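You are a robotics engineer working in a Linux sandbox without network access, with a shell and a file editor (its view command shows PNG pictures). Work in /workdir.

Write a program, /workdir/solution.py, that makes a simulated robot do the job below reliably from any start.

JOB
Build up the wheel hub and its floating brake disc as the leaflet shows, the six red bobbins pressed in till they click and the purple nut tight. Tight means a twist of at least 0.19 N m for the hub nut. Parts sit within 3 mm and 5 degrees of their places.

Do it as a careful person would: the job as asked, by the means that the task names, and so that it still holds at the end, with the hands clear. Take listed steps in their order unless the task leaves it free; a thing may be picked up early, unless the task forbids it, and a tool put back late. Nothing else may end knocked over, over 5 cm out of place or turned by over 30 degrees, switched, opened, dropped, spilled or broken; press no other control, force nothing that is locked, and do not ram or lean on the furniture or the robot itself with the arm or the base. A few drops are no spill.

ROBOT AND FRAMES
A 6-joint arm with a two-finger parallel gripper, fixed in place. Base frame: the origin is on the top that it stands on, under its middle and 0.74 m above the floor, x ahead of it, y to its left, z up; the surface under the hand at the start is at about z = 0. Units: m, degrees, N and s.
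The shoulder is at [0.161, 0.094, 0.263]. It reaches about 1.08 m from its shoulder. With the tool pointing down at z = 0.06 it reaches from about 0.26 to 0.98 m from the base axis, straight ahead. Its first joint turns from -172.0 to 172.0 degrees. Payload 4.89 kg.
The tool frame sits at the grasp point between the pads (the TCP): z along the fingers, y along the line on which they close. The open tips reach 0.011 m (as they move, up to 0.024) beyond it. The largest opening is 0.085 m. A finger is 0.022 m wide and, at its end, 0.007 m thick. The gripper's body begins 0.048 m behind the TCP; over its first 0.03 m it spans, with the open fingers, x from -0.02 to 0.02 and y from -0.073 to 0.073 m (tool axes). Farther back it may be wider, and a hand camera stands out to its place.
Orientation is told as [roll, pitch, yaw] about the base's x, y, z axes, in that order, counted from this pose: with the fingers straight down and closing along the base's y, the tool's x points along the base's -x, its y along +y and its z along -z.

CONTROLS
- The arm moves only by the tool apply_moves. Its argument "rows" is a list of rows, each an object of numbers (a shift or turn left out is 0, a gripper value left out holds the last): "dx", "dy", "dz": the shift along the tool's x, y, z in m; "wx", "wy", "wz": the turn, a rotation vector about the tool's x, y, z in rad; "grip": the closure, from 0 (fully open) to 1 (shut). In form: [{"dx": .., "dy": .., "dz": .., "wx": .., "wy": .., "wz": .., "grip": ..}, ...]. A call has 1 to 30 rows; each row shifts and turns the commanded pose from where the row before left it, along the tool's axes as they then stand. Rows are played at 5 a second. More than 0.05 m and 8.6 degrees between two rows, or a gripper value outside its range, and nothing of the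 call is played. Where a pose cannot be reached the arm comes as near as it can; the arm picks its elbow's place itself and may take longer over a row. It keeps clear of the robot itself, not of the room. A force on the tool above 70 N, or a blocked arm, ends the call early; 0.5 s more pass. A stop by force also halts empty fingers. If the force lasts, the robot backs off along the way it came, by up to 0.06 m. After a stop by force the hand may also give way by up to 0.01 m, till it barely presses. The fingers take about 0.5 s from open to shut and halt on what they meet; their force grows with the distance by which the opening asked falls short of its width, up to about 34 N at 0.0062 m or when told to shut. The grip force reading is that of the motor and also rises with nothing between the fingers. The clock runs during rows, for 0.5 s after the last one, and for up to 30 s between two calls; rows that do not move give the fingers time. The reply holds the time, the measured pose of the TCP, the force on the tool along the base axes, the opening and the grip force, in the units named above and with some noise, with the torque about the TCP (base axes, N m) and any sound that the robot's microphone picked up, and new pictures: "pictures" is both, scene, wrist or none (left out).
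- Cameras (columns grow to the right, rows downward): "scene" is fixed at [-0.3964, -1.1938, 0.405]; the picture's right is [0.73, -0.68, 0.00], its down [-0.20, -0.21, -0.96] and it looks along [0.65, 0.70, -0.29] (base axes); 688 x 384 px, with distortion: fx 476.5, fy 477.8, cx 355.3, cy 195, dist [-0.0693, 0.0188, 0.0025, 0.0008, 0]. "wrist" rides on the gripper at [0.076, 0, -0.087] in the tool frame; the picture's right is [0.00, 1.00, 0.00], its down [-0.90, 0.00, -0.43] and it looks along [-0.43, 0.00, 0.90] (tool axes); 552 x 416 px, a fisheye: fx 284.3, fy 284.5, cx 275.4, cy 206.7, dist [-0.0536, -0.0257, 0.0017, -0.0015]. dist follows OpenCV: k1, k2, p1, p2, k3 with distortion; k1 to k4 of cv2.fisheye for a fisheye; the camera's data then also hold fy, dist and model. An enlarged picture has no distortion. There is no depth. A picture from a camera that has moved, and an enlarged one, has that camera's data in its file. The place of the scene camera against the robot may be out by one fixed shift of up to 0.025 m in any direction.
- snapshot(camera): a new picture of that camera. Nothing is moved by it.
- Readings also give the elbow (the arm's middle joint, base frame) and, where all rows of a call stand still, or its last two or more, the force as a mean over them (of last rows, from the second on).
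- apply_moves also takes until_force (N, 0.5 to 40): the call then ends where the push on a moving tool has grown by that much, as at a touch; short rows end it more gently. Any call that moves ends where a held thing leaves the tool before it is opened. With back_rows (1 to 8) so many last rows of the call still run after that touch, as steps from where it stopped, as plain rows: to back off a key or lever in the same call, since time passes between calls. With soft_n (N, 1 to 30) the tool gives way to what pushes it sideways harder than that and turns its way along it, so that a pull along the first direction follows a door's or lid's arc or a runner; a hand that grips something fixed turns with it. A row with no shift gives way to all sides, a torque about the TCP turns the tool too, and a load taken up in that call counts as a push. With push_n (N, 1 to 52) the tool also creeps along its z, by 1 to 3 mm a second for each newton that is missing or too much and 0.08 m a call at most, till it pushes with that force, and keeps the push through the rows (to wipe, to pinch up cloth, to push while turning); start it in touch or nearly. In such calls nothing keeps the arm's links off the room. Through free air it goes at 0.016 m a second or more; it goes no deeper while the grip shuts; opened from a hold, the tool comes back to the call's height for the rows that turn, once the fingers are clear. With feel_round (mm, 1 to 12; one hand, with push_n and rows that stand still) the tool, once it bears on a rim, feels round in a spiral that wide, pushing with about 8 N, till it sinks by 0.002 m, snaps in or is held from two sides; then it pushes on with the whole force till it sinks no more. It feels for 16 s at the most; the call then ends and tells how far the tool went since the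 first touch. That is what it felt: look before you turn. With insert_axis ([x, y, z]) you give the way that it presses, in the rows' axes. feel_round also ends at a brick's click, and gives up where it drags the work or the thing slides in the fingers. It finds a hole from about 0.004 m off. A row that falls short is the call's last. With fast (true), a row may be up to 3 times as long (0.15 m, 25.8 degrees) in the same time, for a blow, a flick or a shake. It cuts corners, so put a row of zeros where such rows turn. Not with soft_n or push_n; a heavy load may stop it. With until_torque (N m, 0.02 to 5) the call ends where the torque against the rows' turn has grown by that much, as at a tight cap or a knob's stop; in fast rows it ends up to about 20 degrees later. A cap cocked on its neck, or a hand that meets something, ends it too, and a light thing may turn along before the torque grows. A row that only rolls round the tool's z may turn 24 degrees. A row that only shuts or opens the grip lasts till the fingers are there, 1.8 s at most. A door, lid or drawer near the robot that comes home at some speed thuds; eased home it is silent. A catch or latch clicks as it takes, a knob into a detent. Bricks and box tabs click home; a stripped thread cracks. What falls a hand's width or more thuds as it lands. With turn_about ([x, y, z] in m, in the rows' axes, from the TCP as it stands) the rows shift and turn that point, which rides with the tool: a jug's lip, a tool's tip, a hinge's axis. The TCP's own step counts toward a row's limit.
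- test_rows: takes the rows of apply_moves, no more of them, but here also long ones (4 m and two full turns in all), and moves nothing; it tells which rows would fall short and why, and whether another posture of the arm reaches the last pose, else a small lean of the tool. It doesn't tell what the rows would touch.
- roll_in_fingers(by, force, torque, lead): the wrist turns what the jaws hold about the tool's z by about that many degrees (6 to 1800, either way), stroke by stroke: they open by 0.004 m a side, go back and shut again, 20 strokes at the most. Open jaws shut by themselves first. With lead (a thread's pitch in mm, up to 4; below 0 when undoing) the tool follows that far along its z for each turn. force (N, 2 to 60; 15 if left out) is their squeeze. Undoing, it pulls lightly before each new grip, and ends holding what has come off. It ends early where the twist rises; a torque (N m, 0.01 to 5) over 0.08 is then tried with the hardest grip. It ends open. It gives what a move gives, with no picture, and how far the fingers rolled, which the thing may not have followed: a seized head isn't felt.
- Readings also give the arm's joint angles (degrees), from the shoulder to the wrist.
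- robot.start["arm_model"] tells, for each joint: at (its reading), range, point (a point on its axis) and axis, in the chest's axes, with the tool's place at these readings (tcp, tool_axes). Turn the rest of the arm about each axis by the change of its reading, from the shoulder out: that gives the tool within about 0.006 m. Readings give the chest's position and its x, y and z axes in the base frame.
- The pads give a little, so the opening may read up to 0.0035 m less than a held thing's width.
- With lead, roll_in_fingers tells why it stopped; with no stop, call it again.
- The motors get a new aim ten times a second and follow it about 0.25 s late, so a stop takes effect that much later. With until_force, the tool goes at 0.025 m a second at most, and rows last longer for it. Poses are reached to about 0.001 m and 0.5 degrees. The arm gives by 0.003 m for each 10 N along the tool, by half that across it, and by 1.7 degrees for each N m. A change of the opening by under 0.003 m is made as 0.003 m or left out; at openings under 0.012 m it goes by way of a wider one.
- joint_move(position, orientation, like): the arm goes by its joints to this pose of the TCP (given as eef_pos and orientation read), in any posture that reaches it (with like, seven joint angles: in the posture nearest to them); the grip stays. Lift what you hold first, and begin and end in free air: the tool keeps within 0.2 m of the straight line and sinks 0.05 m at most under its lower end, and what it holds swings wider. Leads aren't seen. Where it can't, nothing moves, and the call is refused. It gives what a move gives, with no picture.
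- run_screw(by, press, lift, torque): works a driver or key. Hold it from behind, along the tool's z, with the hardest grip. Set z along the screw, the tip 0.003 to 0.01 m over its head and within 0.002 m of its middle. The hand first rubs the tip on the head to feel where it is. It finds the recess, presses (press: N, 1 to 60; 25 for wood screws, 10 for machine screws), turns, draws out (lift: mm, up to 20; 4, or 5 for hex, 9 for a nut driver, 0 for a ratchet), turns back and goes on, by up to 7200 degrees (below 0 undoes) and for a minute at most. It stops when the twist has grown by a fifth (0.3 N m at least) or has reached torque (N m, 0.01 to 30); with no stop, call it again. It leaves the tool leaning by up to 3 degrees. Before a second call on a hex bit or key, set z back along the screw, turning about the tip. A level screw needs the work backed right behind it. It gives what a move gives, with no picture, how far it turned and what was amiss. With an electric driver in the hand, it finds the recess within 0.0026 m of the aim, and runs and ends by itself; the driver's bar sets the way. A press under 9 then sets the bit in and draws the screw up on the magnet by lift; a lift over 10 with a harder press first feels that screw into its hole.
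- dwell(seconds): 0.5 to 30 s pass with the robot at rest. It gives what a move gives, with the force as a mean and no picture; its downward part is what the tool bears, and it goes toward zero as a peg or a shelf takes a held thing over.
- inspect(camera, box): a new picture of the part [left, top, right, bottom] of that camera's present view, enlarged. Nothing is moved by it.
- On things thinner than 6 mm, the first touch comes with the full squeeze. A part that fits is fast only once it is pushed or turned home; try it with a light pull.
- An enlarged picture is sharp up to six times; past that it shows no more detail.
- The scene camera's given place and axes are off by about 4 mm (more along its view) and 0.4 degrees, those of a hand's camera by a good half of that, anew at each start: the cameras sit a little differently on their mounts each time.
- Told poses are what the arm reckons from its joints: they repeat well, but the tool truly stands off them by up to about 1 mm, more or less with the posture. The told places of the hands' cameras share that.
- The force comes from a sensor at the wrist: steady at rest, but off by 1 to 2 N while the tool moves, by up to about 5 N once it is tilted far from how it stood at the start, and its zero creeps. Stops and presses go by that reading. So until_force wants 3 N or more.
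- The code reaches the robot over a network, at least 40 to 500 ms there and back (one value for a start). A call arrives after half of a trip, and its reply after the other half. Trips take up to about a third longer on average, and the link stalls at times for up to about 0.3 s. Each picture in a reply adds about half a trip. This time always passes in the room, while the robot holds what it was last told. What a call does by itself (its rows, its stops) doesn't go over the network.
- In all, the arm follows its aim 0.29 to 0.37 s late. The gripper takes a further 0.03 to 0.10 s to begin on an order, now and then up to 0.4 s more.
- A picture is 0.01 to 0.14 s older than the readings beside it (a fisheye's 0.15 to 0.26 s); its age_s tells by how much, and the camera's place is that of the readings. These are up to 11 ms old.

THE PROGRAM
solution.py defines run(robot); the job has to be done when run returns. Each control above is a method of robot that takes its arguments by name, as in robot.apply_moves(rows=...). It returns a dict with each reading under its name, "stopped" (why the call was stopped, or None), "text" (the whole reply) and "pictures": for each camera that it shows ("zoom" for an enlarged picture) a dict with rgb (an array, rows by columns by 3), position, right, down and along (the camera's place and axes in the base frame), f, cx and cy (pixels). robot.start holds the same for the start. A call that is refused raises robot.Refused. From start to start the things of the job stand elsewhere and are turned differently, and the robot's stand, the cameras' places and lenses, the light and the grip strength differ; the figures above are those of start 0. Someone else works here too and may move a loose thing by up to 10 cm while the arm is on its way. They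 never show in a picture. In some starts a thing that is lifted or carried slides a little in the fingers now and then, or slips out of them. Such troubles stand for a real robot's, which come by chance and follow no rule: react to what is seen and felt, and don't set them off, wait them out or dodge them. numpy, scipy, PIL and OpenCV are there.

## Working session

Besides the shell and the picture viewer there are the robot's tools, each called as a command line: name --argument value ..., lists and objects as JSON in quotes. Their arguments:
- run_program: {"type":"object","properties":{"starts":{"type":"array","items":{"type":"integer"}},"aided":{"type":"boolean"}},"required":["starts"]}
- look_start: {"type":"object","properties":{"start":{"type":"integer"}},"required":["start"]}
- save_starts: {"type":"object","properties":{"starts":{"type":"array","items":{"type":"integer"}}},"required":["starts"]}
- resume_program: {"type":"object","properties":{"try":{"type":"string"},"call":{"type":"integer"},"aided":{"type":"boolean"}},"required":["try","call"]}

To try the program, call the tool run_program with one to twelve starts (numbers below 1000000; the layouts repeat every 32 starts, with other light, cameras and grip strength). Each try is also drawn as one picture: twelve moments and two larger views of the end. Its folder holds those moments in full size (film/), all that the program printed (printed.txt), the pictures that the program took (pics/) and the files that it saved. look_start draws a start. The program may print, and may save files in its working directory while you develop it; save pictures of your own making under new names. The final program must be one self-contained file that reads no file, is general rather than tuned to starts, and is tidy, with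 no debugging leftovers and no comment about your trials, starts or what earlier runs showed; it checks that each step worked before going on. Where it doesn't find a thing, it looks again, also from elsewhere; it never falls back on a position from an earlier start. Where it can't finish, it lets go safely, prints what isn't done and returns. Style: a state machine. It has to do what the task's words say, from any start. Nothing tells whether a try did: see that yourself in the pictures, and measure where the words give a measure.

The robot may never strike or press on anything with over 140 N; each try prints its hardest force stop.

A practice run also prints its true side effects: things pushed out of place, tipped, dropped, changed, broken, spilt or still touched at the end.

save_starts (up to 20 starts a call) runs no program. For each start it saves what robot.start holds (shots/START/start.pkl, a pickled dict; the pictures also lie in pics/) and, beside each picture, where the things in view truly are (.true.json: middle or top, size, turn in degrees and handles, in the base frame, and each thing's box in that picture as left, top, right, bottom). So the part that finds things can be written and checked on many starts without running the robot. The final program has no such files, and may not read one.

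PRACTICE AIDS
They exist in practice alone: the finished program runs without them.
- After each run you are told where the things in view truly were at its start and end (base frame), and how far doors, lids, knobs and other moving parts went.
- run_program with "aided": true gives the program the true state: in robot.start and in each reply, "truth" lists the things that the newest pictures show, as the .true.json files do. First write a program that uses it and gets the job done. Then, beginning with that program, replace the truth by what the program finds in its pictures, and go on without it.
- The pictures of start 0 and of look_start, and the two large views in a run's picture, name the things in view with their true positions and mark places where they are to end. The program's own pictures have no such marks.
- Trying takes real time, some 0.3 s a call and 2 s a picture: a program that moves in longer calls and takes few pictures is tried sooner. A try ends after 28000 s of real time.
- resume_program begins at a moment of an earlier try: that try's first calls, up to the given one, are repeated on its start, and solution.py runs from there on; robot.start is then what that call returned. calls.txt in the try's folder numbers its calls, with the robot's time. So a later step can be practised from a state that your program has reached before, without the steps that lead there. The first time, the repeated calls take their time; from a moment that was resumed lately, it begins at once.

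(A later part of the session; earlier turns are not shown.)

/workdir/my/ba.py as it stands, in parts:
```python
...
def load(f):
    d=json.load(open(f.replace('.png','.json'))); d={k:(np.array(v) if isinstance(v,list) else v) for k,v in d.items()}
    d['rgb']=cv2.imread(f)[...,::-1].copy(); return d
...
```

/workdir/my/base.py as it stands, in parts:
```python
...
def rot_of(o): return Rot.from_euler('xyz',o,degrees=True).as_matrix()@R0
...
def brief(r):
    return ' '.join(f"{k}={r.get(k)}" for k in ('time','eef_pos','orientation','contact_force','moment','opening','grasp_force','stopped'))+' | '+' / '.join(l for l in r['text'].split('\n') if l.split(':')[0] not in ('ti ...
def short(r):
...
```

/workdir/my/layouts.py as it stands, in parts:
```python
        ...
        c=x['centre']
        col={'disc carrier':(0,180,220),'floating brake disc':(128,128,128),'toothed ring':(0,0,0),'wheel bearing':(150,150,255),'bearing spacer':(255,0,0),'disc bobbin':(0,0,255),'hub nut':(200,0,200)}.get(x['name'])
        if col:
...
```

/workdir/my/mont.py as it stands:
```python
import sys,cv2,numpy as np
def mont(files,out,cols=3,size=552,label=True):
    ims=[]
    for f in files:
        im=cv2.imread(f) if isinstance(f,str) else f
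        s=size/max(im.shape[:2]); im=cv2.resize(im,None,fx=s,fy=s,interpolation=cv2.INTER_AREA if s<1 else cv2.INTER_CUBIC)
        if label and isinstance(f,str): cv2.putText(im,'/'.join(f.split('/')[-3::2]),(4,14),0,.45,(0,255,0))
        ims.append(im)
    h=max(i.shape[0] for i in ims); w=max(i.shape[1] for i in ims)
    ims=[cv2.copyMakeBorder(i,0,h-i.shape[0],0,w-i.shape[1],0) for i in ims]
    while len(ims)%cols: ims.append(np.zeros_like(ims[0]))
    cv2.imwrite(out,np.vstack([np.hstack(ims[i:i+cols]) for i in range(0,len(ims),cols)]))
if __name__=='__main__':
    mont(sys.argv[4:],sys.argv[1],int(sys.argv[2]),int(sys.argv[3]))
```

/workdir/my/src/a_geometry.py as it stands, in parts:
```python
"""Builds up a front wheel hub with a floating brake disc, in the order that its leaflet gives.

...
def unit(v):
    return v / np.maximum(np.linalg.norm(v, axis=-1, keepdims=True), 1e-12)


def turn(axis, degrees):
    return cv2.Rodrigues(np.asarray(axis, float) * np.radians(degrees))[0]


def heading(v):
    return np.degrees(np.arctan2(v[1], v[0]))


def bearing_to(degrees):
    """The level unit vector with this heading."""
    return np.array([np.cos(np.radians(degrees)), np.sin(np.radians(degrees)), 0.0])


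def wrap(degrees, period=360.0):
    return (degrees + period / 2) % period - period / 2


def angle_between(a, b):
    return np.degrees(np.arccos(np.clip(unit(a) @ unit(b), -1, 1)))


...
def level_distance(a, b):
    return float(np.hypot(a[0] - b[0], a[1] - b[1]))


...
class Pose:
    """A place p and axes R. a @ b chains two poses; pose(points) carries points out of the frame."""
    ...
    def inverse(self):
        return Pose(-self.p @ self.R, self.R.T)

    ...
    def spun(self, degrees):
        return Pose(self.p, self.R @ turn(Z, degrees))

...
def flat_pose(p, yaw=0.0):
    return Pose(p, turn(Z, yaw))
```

View /workdir/my/a.png

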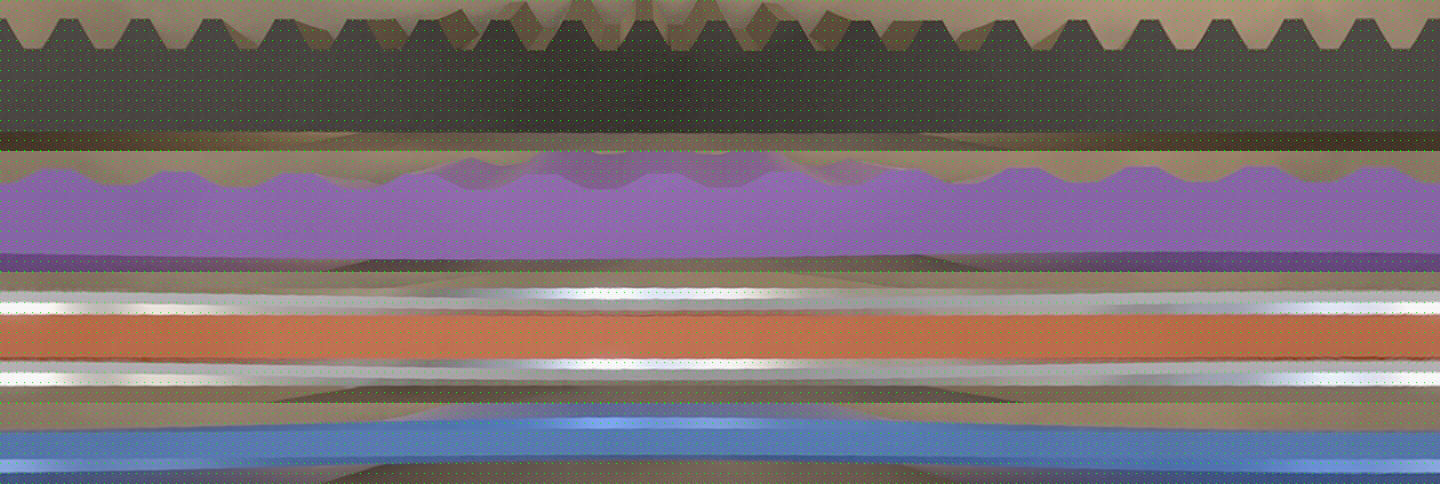

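```bash
cd /workdir; cat > my/src/b_shapes.py <<'EOF'
# ---------------------------------------------------------------------------------------------
# Shapes: solids to keep clear of, and outlines to fit to pictures (sizes given in mm)
# ---------------------------------------------------------------------------------------------


class Solid:
    """A box, or a tube round the z axis, in the frame of its pose."""

    def __init__(self, low, high, bore=None, pose=Pose()):
        self.low, self.high, self.bore, self.pose = low, high, bore, pose
        self.middle, self.half = (low + high) / 2, (high - low) / 2
        self.centre = pose(self.middle)
        self.reach = np.linalg.norm(self.half if bore is None else self.half[1:])

    def at(self, pose):
        return Solid(self.low, self.high, self.bore, pose @ self.pose)

    def distance(self, points):
        """How far points lie outside of it; negative inside."""
        q = (points - self.centre) @ self.pose.R
        if self.bore is None:
            d = np.abs(q) - self.half
        else:
            r = np.hypot(q[..., 0], q[..., 1])
            radial = np.maximum(r - self.half[0], self.bore - r) if self.bore else r - self.half[0]
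            d = np.stack([radial, np.abs(q[..., 2]) - self.half[2]], -1)
        return np.sqrt((np.maximum(d, 0) ** 2).sum(-1)) + np.minimum(d.max(-1), 0)

    def skin(self, step):
        """Points on its surface, about step apart."""
        def spread(a, b):
            return np.linspace(a, b, max(2, int(np.ceil((b - a) / step)) + 1))

        if self.bore is None:
            grid = np.array(list(itertools.product(*map(spread, self.low, self.high))))
            return self.pose(grid[(np.isclose(grid, self.low) | np.isclose(grid, self.high)).any(1)])
        rings = []
        for r, z in itertools.product(spread(self.bore, self.half[0]), spread(self.low[2], self.high[2])):
            if r in (self.bore, self.half[0]) or z in (self.low[2], self.high[2]):
                a = spread(0, 2 * np.pi * r)[:-1] / max(r, 1e-9)
                rings.append(np.c_[r * np.cos(a), r * np.sin(a), 0 * a + z] + self.middle * [1, 1, 0])
        return self.pose(np.vstack(rings))


def box(x, y, z, pose=Pose()):
    low, high = np.array([x, y, z], float).T * MM
    return Solid(low, high, pose=pose)


def tube(bore, radius, z, centre=(0, 0)):
    x, y = centre[:2]
    return Solid(np.array([x - radius, y - radius, z[0]]) * MM, np.array([x + radius, y + radius, z[1]]) * MM, bore * MM)


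def placed(solids, pose):
    return [solid.at(pose) for solid in solids]


def distance_to_any(solids, points):
    return np.min([solid.distance(points) for solid in solids] + [np.ones(points.shape[:-1])], axis=0)


# An outline is an array with one row per edge point: its place, then the edge's direction there.

def circle(radius, z, centre=(0, 0), count=40, arc=(0, 360)):
    a = np.radians(np.linspace(*arc, count, endpoint=False))
    points = np.c_[centre[0] + radius * np.cos(a), centre[1] + radius * np.sin(a), 0 * a + z]
    return np.c_[points * MM, -np.sin(a), np.cos(a), 0 * a]


def polyline(corners, count):
    corners = np.array(corners, float) * MM
    share = (np.arange(count)[:, None] + 1) / (count + 1)
    return np.vstack([np.c_[a + share * (b - a), np.tile(unit(b - a), (count, 1))]
                      for a, b in zip(corners, corners[1:])])


def rectangle(x, y, z, count):
    return polyline([(x[i], y[j], z) for i, j in ((0, 0), (1, 0), (1, 1), (0, 1), (0, 0))], count)


def repeated(outline, times):
    return np.vstack([moved_outline(outline, flat_pose(0 * Z, 360 * k / times)) for k in range(times)])


def moved_outline(outline, pose):
    return np.c_[pose(outline[:, :3]), outline[:, 3:] @ pose.R.T]


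def teeth(count, root, tip, z):
    corners = [(-0.14, tip), (0.14, tip), (0.36, root), (0.64, root), (0.86, tip)]
    return repeated(polyline([bearing_to(a * 360 / count) * r + Z * z for a, r in corners], 1), count)


@dataclass(eq=False)
class Shape:
    """A kind of thing, with its origin in the middle of its underside."""
    name: str
    solids: list
    round_edges: np.ndarray = None      # edges that look the same however the thing is turned
    other_edges: np.ndarray = None
    period: float = 0                   # the turn that takes it into itself; 0 if it is round
    width: float = 0                    # across the place where the fingers take it

    @cached_property
    def outline(self):
        return np.vstack([e for e in (self.round_edges, self.other_edges) if e is not None])

    @cached_property
    def radius(self):
        return max(np.abs([*s.low[:2], *s.high[:2]]).max() for s in self.solids)

    @cached_property
    def height(self):
        return max(s.high[2] for s in self.solids)

    @cached_property
    def skin(self):
        return np.vstack([s.skin(min(self.radius / 3, 9 * MM)) for s in self.solids])


def ring_shape(name, bore, radius, height, rims, other_edges=None, period=0):
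    edges = np.vstack([circle(r, z) for r, z in rims + [(bore, 0.3)]])
    return Shape(name, [tube(bore, radius, (0, height))], edges, other_edges, period, 2 * radius * MM)


HOLE_CIRCLE = 63 * MM
CARRIER = Shape(
    "carrier", [tube(17.8, 27, (0, 19)), tube(26, 51.5, (0, 9)), tube(50, 72.5, (0, 5))],
    np.vstack([circle(26.2, 19), circle(18.5, 19), circle(51, 9, count=60)]),
    np.vstack([repeated(circle(5.2, 5, (63, 0), 14), 6), repeated(circle(4.5, 9, (0, 39), 20), 3)]),
    period=120, width=54 * MM)
DISC = Shape(
    "brake disc", [tube(74, 100, (0, 4))] + [box((52, 75), (-10, 10), (0, 4), flat_pose(0 * Z, a)) for a in range(0, 360, 60)],
    circle(100, 4, count=90),
    repeated(np.vstack([circle(5.15, 4, (63, 0), 12), circle(74, 4, count=6, arc=(15, 51)),
                        polyline([(73, -12.3, 4), (52, -7, 4), (52, 7, 4), (73, 12.3, 4)], 3)]), 6),
    period=60, width=26.5 * MM)
BOBBIN = Shape("bobbin", [tube(0, 8.5, (10, 20)), tube(0, 4.8, (0, 10))], width=17 * MM)
TOOTHED_RING = ring_shape("toothed ring", 17.8, 29, 9, [(17.8, 9)], teeth(20, 26, 29, 9), period=18)
BEARING = ring_shape("bearing", 17.8, 27.5, 10, [(20.3, 9.4), (24.8, 9.4), (17.8, 9.6), (27.4, 9.6)])
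SPACER = ring_shape("spacer", 17.8, 22, 15, [(17.8, 14.4), (21.9, 14.4)])
NUT = ring_shape("nut", 16.55, 25, 12, [(16.55, 12)], teeth(12, 23.5, 25, 12), period=30)

# The hub jig's x axis points away from its label, toward the leaflet.
SPINDLE_TOP = 110.5 * MM
STUDS = Shape("studs", [tube(0, 4, (36, 48.5), 39 * bearing_to(a)) for a in (0, 120, 240)], None,
              repeated(circle(2.5, 48.5, (39, 0), 10), 3), period=120)
HUB = Shape(
    "hub jig",
    [tube(0, 17.5, (36, 110.5)), tube(0, 48, (0, 36)), tube(0, 53, (0, 16)), box((-75, 70), (-70, 70), (0, 8))]
    + [tube(0, 7, (8, 15), corner) for corner in itertools.product((-62, 58), (-58, 58))],
    np.vstack([circle(48, 36, count=70), circle(11, 110.5)]),
    np.vstack([rectangle((-75, 70), (-70, 70), 8, 20), rectangle((-72.5, -59.5), (-30, 30), 8.2, 8)]))
BOARD = Shape("bobbin board", [box((-20, 20), (-135, 135), (0, 18))], None, rectangle((-20, 20), (-135, 135), 18, 20))
DISC_REST = Shape("disc rest", [box((-53, -37), (-95, 95), (0, 22)), box((37, 53), (-95, 95), (0, 22)),
                                box((-37, 37), (-10, 10), (0, 14))], None,
                  repeated(rectangle((37, 53), (-95, 95), 22, 24), 2), period=180)
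# The leaflet's origin is the middle of its lower edge.
LEAFLET = Shape("leaflet", [box((0, 45), (-210, 210), (0, 306), Pose(R=turn(Y, 30))), box((60, 195), (-210, 210), (0, 110)),
                            box((120, 170), (-210, 210), (0, 230))], None,
                polyline([(153, -210, 265), (0, -210, 0), (0, 210, 0), (153, 210, 265), (153, -210, 265)], 30))


EOF
cat > my/src/c_robot.py <<'EOF'
# ---------------------------------------------------------------------------------------------
# The robot's own body
# ---------------------------------------------------------------------------------------------

BASE_AXIS = np.array([0.060, 0.0, 0.263])
UPPER_ARM, FOREARM, WRIST_OFFSET, WRIST_LINK, TOOL_LENGTH = 0.425, 0.392, 0.134, 0.100, 0.242
POST = np.array([-0.082, -0.173, 0.0])
STAND = [box((-130, 152), (-217, 130), (55, 97)), tube(0, 105, (0, 60)), tube(0, 85, (90, 350), BASE_AXIS / MM),
         tube(0, 42, (90, 1200), POST / MM)]
CAMERA_PLACE, CAMERA_SLANT = np.array([0.076, 0.0, -0.087]), 25.5
WIDE_OPEN = 0.085
PAD_HALF_WIDTH = 11 * MM


def closure(opening):
    """The gripper value that gives this opening."""
    return float(np.interp(opening / MM, [0, 8.3, 17, 25, 30, 42, 54, 64, 72, 85], [1, .9, .8, .7, .65, .5, .36, .25, .15, 0]))


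def tip_reach(opening):
    """How far the fingertips reach beyond the TCP at this opening."""
    return np.interp(opening / MM, [0, 25, 44, 54, 65, 75, 85], [24, 23.8, 22, 20.3, 18, 15, 11]) * MM


@lru_cache(None)
def hand_solids(opening_mm):
    """The fingertips and the rest of the hand, in the tool's frame."""
    w, t = opening_mm / 2, tip_reach(opening_mm * MM) / MM
    tip = [box((-11, 11), (w, w + 7), (t - 37.5, t)), box((-7.5, 7.5), (w + 7, w + 13.5), (t - 40, t - 6.5))]
    links = [box((-19.5, 19.5), (w + 5, w + 16), (t - 56, t - 38)), box((-14, 14), (w + 16, w + 32), (t - 56, t - 38)),
             box((-19.5, 19.5), (min(w + 5, 30), w / 2 + 48), (-66, t - 56)), box((-14, 14), (30, 70), (-92, -66))]
    other_side = flat_pose(0 * Z, 180)
    body = [box((-20, 20), (-36, 36), (-80, -48)), tube(0, 38, (-200, -80)), box((-53, -31), (-17, 17), (-118, -82)),
            box((60, 96), (-17, 17), (-116, -80)), box((30, 70), (-15, 15), (-135, -105))]
    return tip + placed(tip, other_side), links + placed(links, other_side) + body


@lru_cache(None)
def hand_skin(opening_mm):
    """Points on the hand, each with the extra room that it is to be given."""
    tips, rest = hand_solids(opening_mm)
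    fine, coarse = np.vstack([s.skin(5.5 * MM) for s in tips]), np.vstack([s.skin(16 * MM) for s in rest])
    extra = np.where(coarse[:, 2] > -0.06, 1.5 * MM, 6 * MM)
    return np.vstack([fine, coarse]), np.r_[np.zeros(len(fine)), extra]


@dataclass
class Posture:
    """What a tool pose asks of the arm."""
    strain: float           # 0 where the arm is at ease, 1 and more where it cannot go
    yaw: float              # the tool's yaw, counted on through the last joint's range
    balls: np.ndarray       # the arm's links, as rows of x, y, z and radius


def posture(tool):
    """Closed-form inverse kinematics with the elbow up."""
    wrist = tool.p - TOOL_LENGTH * tool.axis
    out = level_distance(wrist, BASE_AXIS)
    if out < WRIST_OFFSET + 0.02:
        return Posture(9, 0, np.zeros((0, 4)))
    swivel = heading(wrist - BASE_AXIS) - np.degrees(np.arcsin(WRIST_OFFSET / out))
    ahead, side = bearing_to(swivel), bearing_to(swivel + 90)
    back = unit(np.cross(side, tool.axis))
    knuckle = wrist + WRIST_LINK * back - WRIST_OFFSET * side
    x, z = (knuckle - BASE_AXIS) @ ahead, knuckle[2] - BASE_AXIS[2]
    cosine = (x * x + z * z - UPPER_ARM ** 2 - FOREARM ** 2) / (2 * UPPER_ARM * FOREARM)
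    bend = np.arccos(np.clip(cosine, -1, 1))
    shoulder = np.arctan2(x, z) - np.arctan2(FOREARM * np.sin(bend), UPPER_ARM + FOREARM * np.cos(bend))
    pitch = wrap(np.degrees(shoulder + bend + np.arctan2(-back[2], -back @ ahead)) - 100) + 100
    roll = np.degrees(np.arctan2(-back @ tool.R[:, 1], back @ tool.R[:, 0]))
    elbow = BASE_AXIS + UPPER_ARM * (np.sin(shoulder) * ahead + np.cos(shoulder) * Z)
    forearm = np.linspace(elbow, knuckle, 9)
    from_post = np.hypot(*(forearm - POST)[:, :2].T).min()
    strain = max(0, (cosine - 0.8) / 0.17, (np.degrees(bend) - 140) / 15, (abs(roll) - 145) / 25, (abs(swivel) - 145) / 20,
                 (abs(pitch - 103) - 140) / 20, (abs(angle_between(side, tool.axis) - 90) - 45) / 25,
                 (0.12 - from_post) / 0.035)
    balls = np.vstack([np.c_[forearm[3:], np.full(6, 0.05)], np.c_[np.linspace(knuckle, wrist + WRIST_LINK * back, 3), np.full(3, 0.062)],
                       [[*wrist, 0.062], [*(wrist + 0.05 * tool.axis), 0.05]]])
    return Posture(strain, swivel - roll + wrap(tool.yaw - swivel + roll), balls)


EOF
cat > my/src/d_vision.py <<'EOF'
# ---------------------------------------------------------------------------------------------
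# Pictures
# ---------------------------------------------------------------------------------------------


def sample(image, uv):
    """Interpolated values of an image at an array of pixel places."""
    flat = uv.reshape(-1, 2).astype(np.float32)
    grid = np.resize(flat, (-(-len(flat) // 1024), 1024, 2))
    values = cv2.remap(image, grid, None, cv2.INTER_LINEAR, borderMode=cv2.BORDER_REPLICATE)
    return values.reshape(-1, *image.shape[2:])[:len(flat)].reshape(uv.shape[:-1] + image.shape[2:])


class View:
    """A picture with its camera. mount corrects the camera's told place and axes."""

    def __init__(self, picture, mount=np.zeros(6), tool=None, opening=WIDE_OPEN):
        self.rgb, self.mount, self.tool, self.opening = picture["rgb"], mount, tool, opening
        self.told = Pose(picture["position"], np.array([picture["right"], picture["down"], picture["along"]]).T)
        self.focal = np.array([picture["f"], picture.get("fy", picture["f"])])
        self.centre = np.array([picture["cx"], picture["cy"]])
        self.model, self.dist = picture.get("model"), picture.get("dist")

    @property
    def camera(self):
        return self.told @ Pose(self.mount[:3], cv2.Rodrigues(self.mount[3:])[0])

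    def project(self, points):
        q = self.camera.inverse()(points)
        xy = q[..., :2] / np.maximum(q[..., 2:], 1e-3)
        r2 = (xy ** 2).sum(-1, keepdims=True)
        if self.model == "fisheye":
            r = np.sqrt(r2) + 1e-12
            a = np.arctan(r)
            xy = xy * a / r * np.polyval([*self.dist[::-1], 1], np.minimum(a, 1.2) ** 2)
        elif self.model:
            xy = xy * np.polyval([self.dist[1], self.dist[0], 1], np.minimum(r2, 1))
        return xy * self.focal + self.centre

    def rays(self, uv):
        xy = ((np.atleast_2d(uv) - self.centre) / self.focal)[None]
        if self.model:
            undistort = cv2.fisheye.undistortPoints if self.model == "fisheye" else cv2.undistortPoints
            xy = undistort(xy, np.eye(3), np.array(self.dist, float)).reshape(1, -1, 2)
        return unit(np.c_[xy[0], np.ones(xy.shape[1])]) @ self.camera.R.T

    def on_level(self, uv, z):
        """Where the rays through these pixels meet the level z."""
        eye, rays = self.camera.p, self.rays(uv)
        return eye + rays * (z - eye[2]) / np.minimum(rays[:, 2:], -1e-3)

    def pixels_per_metre(self, point):
        return self.focal[0] / np.linalg.norm(point - self.camera.p)

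    def cover(self, solids, grow=0):
        """The mask of the pixels that these solids take up."""
        mask = np.zeros(self.rgb.shape[:2], np.uint8)
        to_camera = self.camera.inverse()
        for solid in solids:
            points = solid.skin(max(solid.reach / 3, 3 * MM))
            points = points[unit(to_camera(points))[:, 2] > 0.3]
            if len(points) > 2:
                hull = cv2.convexHull(np.clip(self.project(points), -4000, 4000).round().astype(np.int32))
                cv2.fillConvexPoly(mask, hull, 1)
        return cv2.dilate(mask, np.ones((2 * grow + 1,) * 2, np.uint8)) > 0

    @cached_property
    def usable(self):
        """1 where the picture shows the room, 0 at its rim and on the hand."""
        mask = np.zeros(self.rgb.shape[:2], bool)
        mask[3:-3, 3:-3] = True
        if self.model == "fisheye":
            v, u = np.indices(mask.shape)
            mask &= np.hypot(u - self.centre[0], v - self.centre[1]) < 0.97 * self.centre[0]
        if self.tool is not None:
            tips, rest = hand_solids(round(self.opening / MM))
            ahead = [solid for solid in tips + rest if solid.low[0] < 0.02]
            mask &= ~self.cover(placed(ahead, self.tool), grow=3)
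        return mask.astype(np.float32)

    @cached_property
    def tones(self):
        """The picture with its dark tones lifted, for finding edges."""
        return cv2.GaussianBlur(16 * np.sqrt(self.rgb.astype(np.float32) + 4), (0, 0), 0.9)

    @cached_property
    def colours(self):
        """Per pixel the logs of red / green, of blue / green and of the brightness."""
        log = np.log(cv2.GaussianBlur(self.rgb.astype(np.float32), (0, 0), 0.8) + 6)
        return np.dstack([log[..., 0] - log[..., 1], log[..., 2] - log[..., 1], log.mean(2)])

    @cached_property
    def hues(self):
        """The colours against that of the table top, which takes out the light and the colour cast."""
        pixels = self.colours[::3, ::3].reshape(-1, 3)
        table = np.array([0.26, -0.33, 4.7])
        for width in (0.2, 0.1, 0.07):
            alike = (np.linalg.norm(pixels[:, :2] - table[:2], axis=1) < width) & (pixels[:, 2] > 3.6)
            if alike.mean() > 0.03:
                table = np.median(pixels[alike], axis=0)
        return (self.colours - table).astype(np.float32)

    def sees(self, points, solids=()):
        """Which points lie in the picture with nothing in front of them."""
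        seen = sample(self.usable, self.project(points)) > 0.99
        if solids:
            steps = np.geomspace(1.2 * MM, 0.16, 26)[:, None, None]
            seen &= distance_to_any(solids, points + steps * unit(self.camera.p - points)).min(0) > -0.25 * MM
        return seen

    def normals(self, outline):
        """The pixel places of an outline, and the directions across it in the picture."""
        uv = self.project(outline[:, :3])
        along = unit(self.project(outline[:, :3] + 1e-4 * outline[:, 3:]) - uv)
        return uv, along[:, ::-1] * [1, -1]

    def edge_strength(self, uv, across, blur):
        """From 0 to 1, how clearly an edge runs through each place, square to the given direction."""
        soft = cv2.GaussianBlur(self.tones, (0, 0), blur)
        gx, gy = (sample(cv2.Sobel(soft, -1, *order) * (blur + 1) / 8, uv) for order in ((1, 0), (0, 1)))
        nx, ny = across[..., :1], across[..., 1:]
        step = np.linalg.norm(gx * nx + gy * ny, axis=-1) - np.linalg.norm(gy * nx - gx * ny, axis=-1)
        return np.tanh(step / 16)

    def nearest_edges(self, uv, across, window):
        """The offsets, in pixels, to the best edge within a window, and whether there is one."""
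        steps = np.arange(-window - 1, window + 1.25, 0.5)
        profile = sample(self.tones, uv[:, None] + steps[:, None] * across[:, None])
        slope, steps = np.linalg.norm(profile[:, 2:] - profile[:, :-2], axis=2), steps[1:-1]
        before, here, after = slope[:, :-2], slope[:, 1:-1], slope[:, 2:]
        merit = here * (here >= before) * (here >= after) * np.exp(-0.5 * (steps[1:-1] / window) ** 2)
        best = np.arange(len(uv)), merit.argmax(1)
        a, b, c = before[best], here[best], after[best]
        return steps[1:-1][best[1]] + 0.25 * (a - c) / np.minimum(a - 2 * b + c, -1e-6), merit[best] > 3.5


# ---------------------------------------------------------------------------------------------
# Fitting shapes to pictures
# ---------------------------------------------------------------------------------------------

ON_A_LEVEL = np.array([50 * MM, 50 * MM, 0, 0, 0, 30])      # how far x, y, z and three turns may be off
ANY_WAY = np.array([50 * MM, 50 * MM, 20 * MM, 15, 15, 30])
MOUNT_PLAY = np.array([2 * MM] * 3 + [np.radians(0.25)] * 3)


def nudged(pose, change):
    return Pose(pose.p + change[:3], cv2.Rodrigues(np.radians(change[3:]))[0] @ pose.R)


def outline_scores(views, outline, poses, blur, solids=()):
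    """For each pose, how well the outline lies on edges."""
    total, count = np.zeros(len(poses)), np.zeros(len(poses))
    for view in views:
        edges = np.vstack([moved_outline(outline, pose) for pose in poses])
        uv, across = view.normals(edges)
        seen = view.sees(edges[:, :3], solids).reshape(len(poses), -1)
        strength = view.edge_strength(uv, across, max(0.6, blur * view.pixels_per_metre(poses[0].p)))
        total += (strength.reshape(seen.shape) * seen).sum(1)
        count += seen.sum(1)
    return total / np.maximum(count, 0.5 * count.max() + 1)


def search_shape(views, shape, pose, span, solids=(), any_turn=True):
    """The pose within span of the given one, along its own plane, whose outline lies best on edges."""
    def best(outline, poses, blur):
        shown = np.any([v.sees(pose(outline[:, :3]), placed(shape.solids, pose) + list(solids)) for v in views], axis=0)
        return poses[np.argmax(outline_scores(views, outline[shown], poses, blur))] if shown.sum() > 8 else pose

    outline = shape.round_edges if any_turn and shape.round_edges is not None else shape.outline
    while span > 1.2 * MM:
        steps = np.linspace(-span, span, 17)
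        pose = best(outline, [pose @ Pose((x, y, 0)) for x in steps for y in steps], span / 12)
        span /= 5
    if any_turn and shape.period:
        turns = np.arange(0, shape.period, np.degrees(0.8 * MM / shape.radius)) - shape.period / 2
        pose = best(shape.other_edges, [pose.spun(a) for a in turns], 0.6 * MM)
    return pose


def fit_shape(views, shape, pose, play, solids=(), windows=(2.5, 1.5, 0.9, 0.6), mount=None):
    """Draws an outline onto the edges in the views. Gives its pose and the share of it that is met.

    If the views' common mount is given, that is adjusted too.
    """
    spread = np.r_[play, MOUNT_PLAY * (mount is not None)]
    free, values, share = spread > 0, np.zeros(12), 0.0

    def apply(x):
        values[free] = x * spread[free]
        if mount is not None:
            mount[:] = values[6:]
        return nudged(pose, values[:6])

    def misses(x):
        now = apply(x)
        gaps = [((view.project(now(points)) - target) * across).sum(1) / unit_px for view, points, target, across, unit_px in pairs]
        return np.concatenate(gaps + [0.5 * x])

    x = np.zeros(free.sum())
    for window in windows:
        now, pairs, seen_count = apply(x), [], 0
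        edges = moved_outline(shape.outline, now)
        for view in views:
            scale = view.pixels_per_metre(now.p) * MM
            uv, across = view.normals(edges)
            offset, found = view.nearest_edges(uv, across, max(2.0, window * scale))
            seen = view.sees(edges[:, :3], placed(shape.solids, now) + list(solids))
            seen_count += seen.sum()
            use = seen & found
            pairs.append((view, shape.outline[use, :3], (uv + offset[:, None] * across)[use], across[use],
                          max(0.6, window * scale / 3)))
        if sum(len(pair[1]) for pair in pairs) < 12:
            return pose, 0.0
        x = least_squares(misses, x, loss="cauchy", max_nfev=12, x_scale="jac").x
        share = (np.abs(misses(x)[:-len(x)]) < 1.5).sum() / max(seen_count, 0.3 * len(shape.outline))
    return apply(x), share


EOF
cat > my/dev.py <<'EOF'
import sys,glob,pickle,json,types,re
sys.path.insert(0,'/workdir/my')
import numpy as np,cv2
np.set_printoptions(precision=4,suppress=True,linewidth=200)
src=''.join(open(f).read() for f in sorted(glob.glob('/workdir/my/src/*.py')))
open('/workdir/my/sol.py','w').write(src)
from sol import *
import sol
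from mont import mont
from base import rot_of
def tool_of(r): return Pose(r['eef_pos'],rot_of(r['orientation']))
def view_of(r,cam='wrist',mount=np.zeros(6),pic=None): return View(pic or r['pictures'][cam],mount,tool_of(r),r['opening'])
def draw(v,items=(),mask=True):
    im=(255*(v.rgb[...,::-1]/255)**.75).astype(np.uint8).copy()
    if mask: im[v.usable<.5]=im[v.usable<.5]//2+np.array([60,0,0],np.uint8)
    for sh,pose in items:
        P=pose(sh.outline[:,:3]) if sh is not BOBBIN else pose(np.vstack([circle(8.5,19)[:,:3],circle(8.5,10)[:,:3],circle(4.8,1,count=20)[:,:3]]))
        for u,o in zip(v.project(P),v.sees(P,placed(sh.solids,pose))):
            if abs(u).max()<3000: cv2.circle(im,tuple(int(round(c*16)) for c in u),14,(0,255,0) if o else (255,0,255),-1,cv2.LINE_AA,4)
    return im
NAMES={'disc carrier':CARRIER,'floating brake disc':DISC,'toothed ring':TOOTHED_RING,'wheel bearing':BEARING,'bearing spacer':SPACER,'disc bobbin':BOBBIN,'hub nut':NUT}
def truth_of(i):
    T={}
    L=json.load(open(f'/workdir/shots/{i}/pics/000_scene.true.json'))['things']+json.load(open(f'/workdir/shots/{i}/pics/000_wrist.true.json'))['things']
    for f in glob.glob(f'/workdir/runs/014_start{i}/survey.pkl'):
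        for r in pickle.load(open(f,'rb')): L+=r['truth']
    for x in L: T[x['name'],tuple(x['centre'])]=x
    return list(T.values())
def ps(p): return f"({p.p[0]*1000:.1f},{p.p[1]*1000:.1f},{p.p[2]*1000:.1f}) yaw {p.yaw:.1f} tilt {p.tilt:.1f}"
EOF
cat > my/t.py <<'EOF'
from dev import *
import collections
S=collections.defaultdict(list)
RZ={TOOTHED_RING:(22,9),BEARING:(22.5,9.5),SPACER:(20,15),NUT:(20,12),BOBBIN:(3,19),CARRIER:(45,9),DISC:(97,26)}
ims=[]
for i in range(12):
    T=truth_of(i)
    for r in pickle.load(open(f'runs/014_start{i}/survey.pkl','rb')):
        v=view_of(r); items=[]
        for x in T:
            if x['name'] in NAMES:
                sh=NAMES[x['name']]; rr,z=RZ[sh]; P=circle(rr,z)[:,:3]+[*x['centre'][:2],0]; s=v.sees(P)
                if s.mean()>.9: S[sh.name].append(np.median(sample(v.hues,v.project(P)),0))
            if x['name']=='leaflet':
                po=flat_pose([*x['centre'][:2],0],x['yaw']+90)@Pose((-.0965,0,0)); items.append((LEAFLET,po))
                P=po(np.c_[np.full(30,.003),np.linspace(-.2,.2,30),np.full(30,.005)]); s=v.sees(P)
                if s.sum()>8: S['leaflet'].append(np.median(sample(v.hues,v.project(P[s])),0))
            if x['name']=='bobbin board':
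                po=flat_pose([*x['centre'][:2],0],x['yaw']+90); items.append((BOARD,po)); h=po@Pose((.15,0,0)); items.append((HUB,h))
                P=h(circle(62,8)[:,:3]); s=v.sees(P)
                if s.mean()>.9: S['plate'].append(np.median(sample(v.hues,v.project(P[s])),0))
                P=h(circle(30,36)[:,:3]); s=v.sees(P)
                if s.mean()>.9: S['flange'].append(np.median(sample(v.hues,v.project(P[s])),0))
                P=h(np.c_[np.full(30,-.066),np.linspace(-.028,.028,30),np.full(30,.008)]); s=v.sees(P)
                if s.mean()>.9: S['label'].append(np.median(sample(v.hues,v.project(P[s])),0))
                P=po(np.c_[np.full(30,.012),np.linspace(-.12,.12,30),np.full(30,.018)]); s=v.sees(P)
                if s.mean()>.9: S['board'].append(np.median(sample(v.hues,v.project(P[s])),0))
            if x['name']=='disc rest': items.append((DISC_REST,flat_pose([*x['centre'][:2],0],x['yaw'])))
        if i in (0,4): ims.append(draw(v,items))
for k,a in S.items(): print(k,len(a),*[np.percentile(a,q,axis=0).round(2) for q in (0,10,50,90,100)])
mont(ims,'my/a.png',3,552)
EOF
cd /workdir; python3 my/t.py
```

```text
carrier 36 [-0.09 -0.77 -0.28] [-0.01 -0.75 -0.22] [ 0.02 -0.72 -0.13] [ 0.03 -0.67  0.17] [ 0.04 -0.46  0.21]
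brake disc 3 [-0.2   0.24  0.02] [-0.2   0.24  0.02] [-0.18  0.24  0.04] [-0.18  0.25  0.09] [-0.18  0.25  0.11]
toothed ring 28 [-0.15 -0.03 -1.48] [-0.1   0.03 -1.37] [-0.05  0.11 -1.09] [-0.    0.17 -0.73] [ 0.04  0.2  -0.6 ]
bobbin 168 [ 0.24  0.01 -0.91] [ 0.58  0.09 -0.54] [ 0.79  0.18 -0.33] [ 0.89  0.23 -0.05] [0.99 0.29 0.11]
leaflet 36 [-0.22  0.24  0.24] [-0.21  0.24  0.31] [-0.2   0.27  0.43] [-0.18  0.29  0.5 ] [-0.16  0.3   0.56]
plate 24 [-0.28  0.31 -0.4 ] [-0.28  0.32 -0.36] [-0.27  0.35 -0.24] [-0.25  0.36 -0.13] [-0.23  0.36 -0.01]
flange 25 [-0.24  0.25  0.06] [-0.24  0.27  0.19] [-0.23  0.28  0.28] [-0.21  0.3   0.59] [-0.2   0.34  0.73]
label 24 [-0.16  0.02  0.21] [-0.16  0.03  0.25] [-0.15  0.06  0.29] [-0.14  0.08  0.35] [-0.13  0.1   0.36]
board 17 [-0.11 -0.05  0.21] [-0.07 -0.05  0.22] [-0.05 -0.03  0.3 ] [-0.04  0.    0.32] [-0.04  0.02  0.34]
bearing 51 [-0.06  0.07 -0.25] [ 0.1   0.1  -0.21] [ 0.18  0.13 -0.11] [0.25 0.16 0.02] [0.28 0.21 0.06]
spacer 24 [-0.4   0.22 -0.49] [-0.29  0.34 -0.4 ] [-0.2   0.51 -0.25] [-0.11  0.66 -0.17] [-0.05  0.74 -0.1 ]
nut 24 [ 0.08  0.52 -0.47] [ 0.11  0.57 -0.41] [ 0.14  0.74 -0.33] [ 0.18  0.98 -0.18] [ 0.19  1.02 -0.07]
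```

View /workdir/my/a.png

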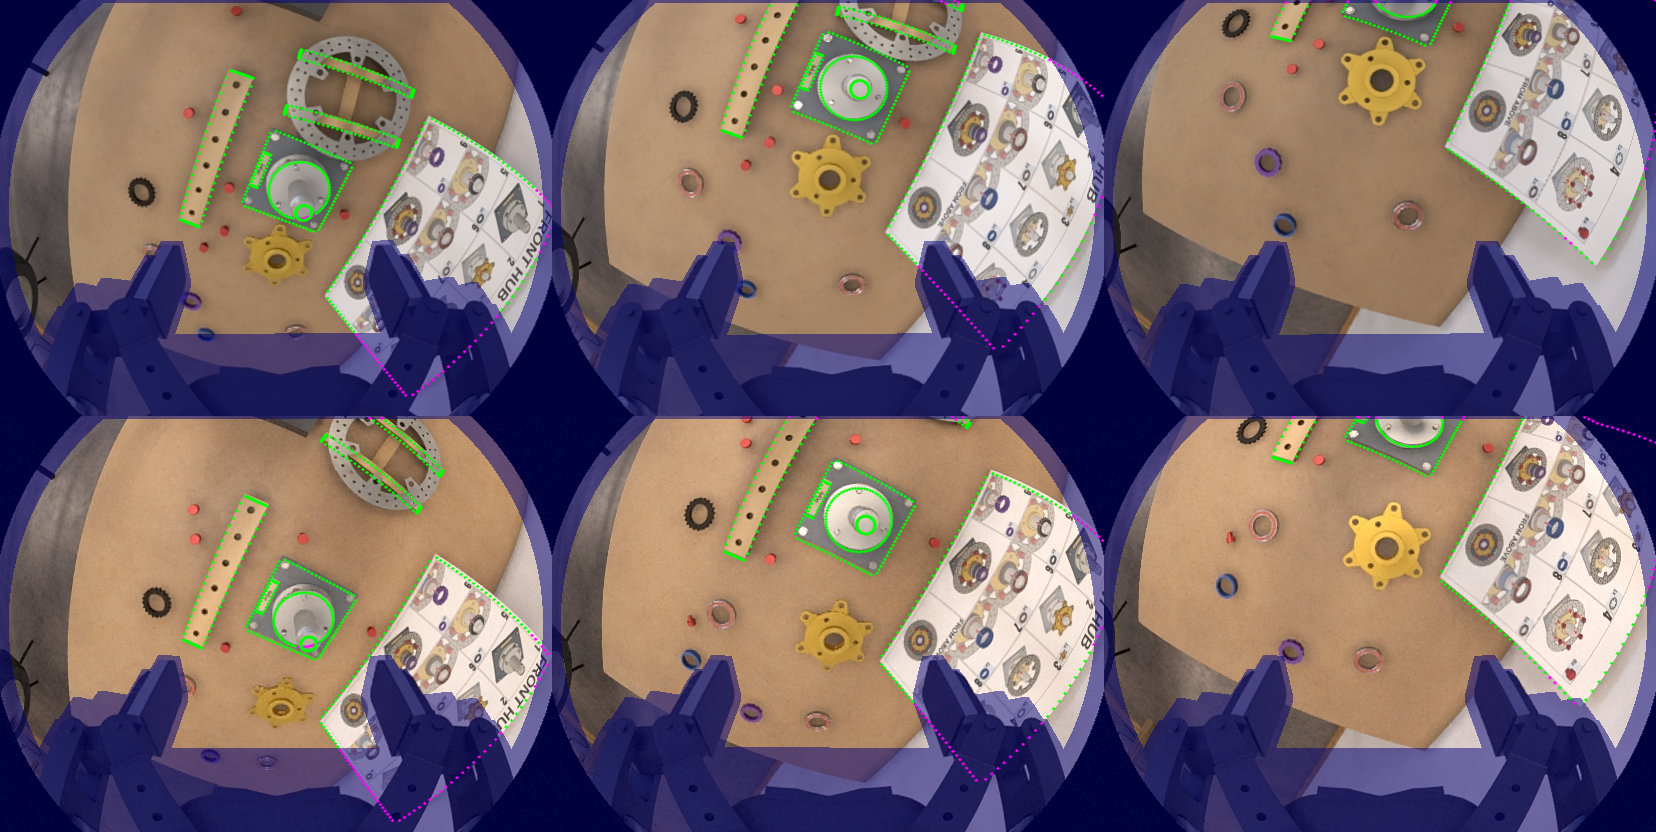

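```bash
cd /workdir; cat > my/src/e_find.py <<'EOF'
# ---------------------------------------------------------------------------------------------
# Finding things on the table
# ---------------------------------------------------------------------------------------------


def ramp(value, start, end):
    return np.clip((value - start) / (end - start), 0, 1)


# By kind: how well hues (red, blue, brightness) match it, the radii in mm between which it shows
# that colour, and the least score that counts as a find.
LOOKS = {
    HUB: (lambda r, b, v: ramp(r, -0.08, -0.18) * ramp(b, 0.1, 0.22), 0, 68, 0.45),
    DISC: (lambda r, b, v: ramp(r, -0.05, -0.14) * ramp(b, 0.08, 0.18) * ramp(v, -0.9, -0.6), 76, 98, 0.4),
    CARRIER: (lambda r, b, v: ramp(b, -0.2, -0.45) * ramp(r, 0.4, 0.25), 22, 50, 0.45),
    TOOTHED_RING: (lambda r, b, v: ramp(v, -0.3, -0.7) * ramp(r, 0.3, 0.15) * ramp(b, 0.45, 0.3), 18, 28, 0.3),
    BEARING: (lambda r, b, v: ramp(r + b, 0.08, 0.25) * ramp(b, 0.45, 0.3) * ramp(r, 0.65, 0.5), 19, 26, 0.25),
    SPACER: (lambda r, b, v: ramp(b + 0.6 * r, 0.15, 0.35) * ramp(r, 0.02, -0.08), 16, 23, 0.2),
    NUT: (lambda r, b, v: ramp(b, 0.25, 0.5) * ramp(r, -0.04, 0.05), 16, 25, 0.3),
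    BOBBIN: (lambda r, b, v: ramp(r, 0.3, 0.6), 0, 7, 0.3),
}


class TableMap:
    """Views put together as seen from straight above, on a level a little over the table top."""
    STEP = 2 * MM

    def __init__(self, views, centre, z, hidden_by=(), half=0.76):
        steps = np.arange(-half, half, self.STEP)
        self.points = np.dstack([*np.meshgrid(centre[0] + steps, centre[1] + steps), np.full((len(steps),) * 2, z)])
        total, weights = 0, 1e-12
        for view in views:
            uv, to_eye = view.project(self.points), view.camera.p - self.points
            free = sample(view.usable * ~view.cover(hidden_by, grow=1), uv) > 0.99
            weight = free * (to_eye[..., 2] / np.linalg.norm(to_eye, axis=2) ** 3) ** 3
            total, weights = total + sample(view.hues, uv) * weight[..., None], weights + weight
        self.hues, self.seen = (total / weights[..., None]).astype(np.float32), weights > 0.05

    def table_edge(self):
        """The corners of the table top, as far as it shows."""
        bare = self.seen & (np.abs(self.hues) < [0.1, 0.1, 0.8]).all(2)
        _, labels, stats, _ = cv2.connectedComponentsWithStats(
            cv2.morphologyEx(bare.astype(np.uint8), cv2.MORPH_OPEN, np.ones((13, 13))))
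        return cv2.convexHull(self.points[labels == 1 + np.argmax(stats[1:, cv2.CC_STAT_AREA])][:, :2].astype(np.float32))

    def ring_mean(self, values, inner, outer):
        """The mean over a ring round each place, and the share of that ring that was seen."""
        n = int(outer * MM / self.STEP) + 1
        r = np.hypot(*np.mgrid[-n:n + 1, -n:n + 1]) * self.STEP / MM
        ring = ((r >= inner) & (r <= outer)).astype(np.float32)
        seen = self.seen.astype(np.float32)
        share = cv2.filter2D(seen, -1, ring / ring.sum())
        return cv2.filter2D(values * seen, -1, ring / ring.sum()) / np.maximum(share, 0.3), share

    def find(self, shape, most, allowed=lambda place: True):
        """The places, best first, where something has the colour and size of this kind."""
        colour, inner, outer, least = LOOKS[shape]
        match = colour(*self.hues.transpose(2, 0, 1)).astype(np.float32)
        score, share = self.ring_mean(match, inner, outer)
        edge = shape.radius / MM * (1.4 if shape is HUB else 1) + 6
        score -= self.ring_mean(match, edge, edge + 8)[0]
        if inner:
            score -= 0.7 * self.ring_mean(match, 0, 0.6 * inner)[0]
        score[share < 0.3] = 0
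        finds = []
        while len(finds) < most and score.max() > least:
            row, column = np.unravel_index(score.argmax(), score.shape)
            place = self.points[row, column] * [1, 1, 0]
            if allowed(place):
                finds.append(place)
            cv2.circle(score, (int(column), int(row)), int(1.8 * shape.radius / self.STEP), 0, -1)
        return finds


def best_turn(views, shape, pose, turns, solids=(), blur=2 * MM):
    poses = [pose.spun(a) for a in turns]
    return poses[np.argmax(outline_scores(views, shape.other_edges, poses, blur, solids))]


def find_hub(views, near):
    """The rough pose of the hub jig, or None."""
    for place in TableMap(views, near, 15 * MM, STAND, half=0.45).find(HUB, 3):
        pose = search_shape(views, HUB, flat_pose(place), 16 * MM)
        pose = best_turn(views, HUB, pose, np.arange(0, 360, 1.5), placed(HUB.solids[:2], pose), blur=1.2 * MM)
        pose, share = fit_shape(views, HUB, pose, ON_A_LEVEL, windows=(5, 3, 2))
        if share > 0.55:
            return pose
    return None


def find_furniture(views, shape, near, solids=()):
    """The pose of a large, straight-edged thing that stands within 8 cm and 9 degrees of a place."""
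    tries = [search_shape(views, shape, near.spun(a), 0.08, solids, any_turn=False) for a in (-6, 0, 6)]
    return max((fit_shape(views, shape, pose, ON_A_LEVEL, solids, windows=(9, 5, 3)) for pose in tries), key=lambda fit: fit[1])


EOF
cat > my/t.py <<'EOF'
from dev import *
import time
ims=[]
for i in range(12):
    T=truth_of(i); t0=time.time()
    V=[view_of(r) for r in pickle.load(open(f'runs/014_start{i}/survey.pkl','rb'))]
    hub=find_hub(V[:1],V[1].tool.p)
    b=[flat_pose([*x['centre'][:2],0],x['yaw']+90)@Pose((.15,0,0)) for x in T if x['name']=='bobbin board'][0]
    lt=[flat_pose([*x['centre'][:2],0],x['yaw']+90)@Pose((-.0965,0,0)) for x in T if x['name']=='leaflet'][0]
    t1=time.time()
    leaf,s=find_furniture(V,LEAFLET,hub@Pose((.16,0,0))); bo,s2=find_furniture(V,BOARD,hub@Pose((-.15,0,0)))
    t2=time.time()
    print(i,'hub',ps(b.inverse()@hub),'| leaf',ps(b.inverse()@lt),'err',ps(lt.inverse()@leaf),round(s,2),'| board',ps(b.inverse()@bo),round(s2,2))
    hid=STAND+placed(LEAFLET.solids,leaf)+placed(HUB.solids[:2],hub)
    m=TableMap(V,hub.p,.01,hid); m2=TableMap(V,hub.p,.026,hid); edge=m.table_edge()
    ok=lambda p:cv2.pointPolygonTest(edge,tuple(p[:2]),True)>0
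    out=''
    for nm,sh in NAMES.items():
        tr=np.array([x['centre'][:2] for x in T if x['name']==nm]); L=LOOKS[sh]; sc={}
        for th in np.arange(.1,1,.05):
            LOOKS[sh]=L[:3]+(th,)
            for p in (m2 if sh is DISC else m).find(sh,9,ok): sc[tuple(p[:2])]=th
        LOOKS[sh]=L
        good=[(s,np.hypot(*(tr-p).T).min()) for p,s in sc.items() if np.hypot(*(tr-p).T).min()<.015]; bad=[s for p,s in sc.items() if np.hypot(*(tr-p).T).min()>=.015]
        out+=f" {sh.name[:5]} {len(good)}/{len(tr)} {min([g[0] for g in good]+[1]):.2f}>{max(bad+[0]):.2f} e{max([g[1] for g in good]+[0])*1000:.0f}|"
    e=hub.inverse()(np.c_[edge[:,0],0*edge[:,0,0]])
    print('   ',out,e.min(0)[:2].round(2),e.max(0)[:2].round(2),round(t1-t0,1),round(t2-t1,1))
    if i in (0,5,9): 
        im=np.clip(m.hues[...,[1,2,0]]*[150,100,150]+100,0,255).astype(np.uint8)*m.seen[...,None]
        cv2.polylines(im,[((edge[:,0]-m.points[0,0,:2])/m.STEP).astype(np.int32)],True,(0,255,255)); ims.append(im[::-1].copy())
mont(ims,'my/a.png',3,640)
EOF
python3 my/t.py
```

```text
Traceback (most recent call last):
  File "/workdir/my/t.py", line 11, in <module>
    leaf,s=find_furniture(V,LEAFLET,hub@Pose((.16,0,0))); bo,s2=find_furniture(V,BOARD,hub@Pose((-.15,0,0)))
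                                    ~~~^~~~~~~~~~~~~~~~
TypeError: unsupported operand type(s) for @: 'NoneType' and 'Pose'
```

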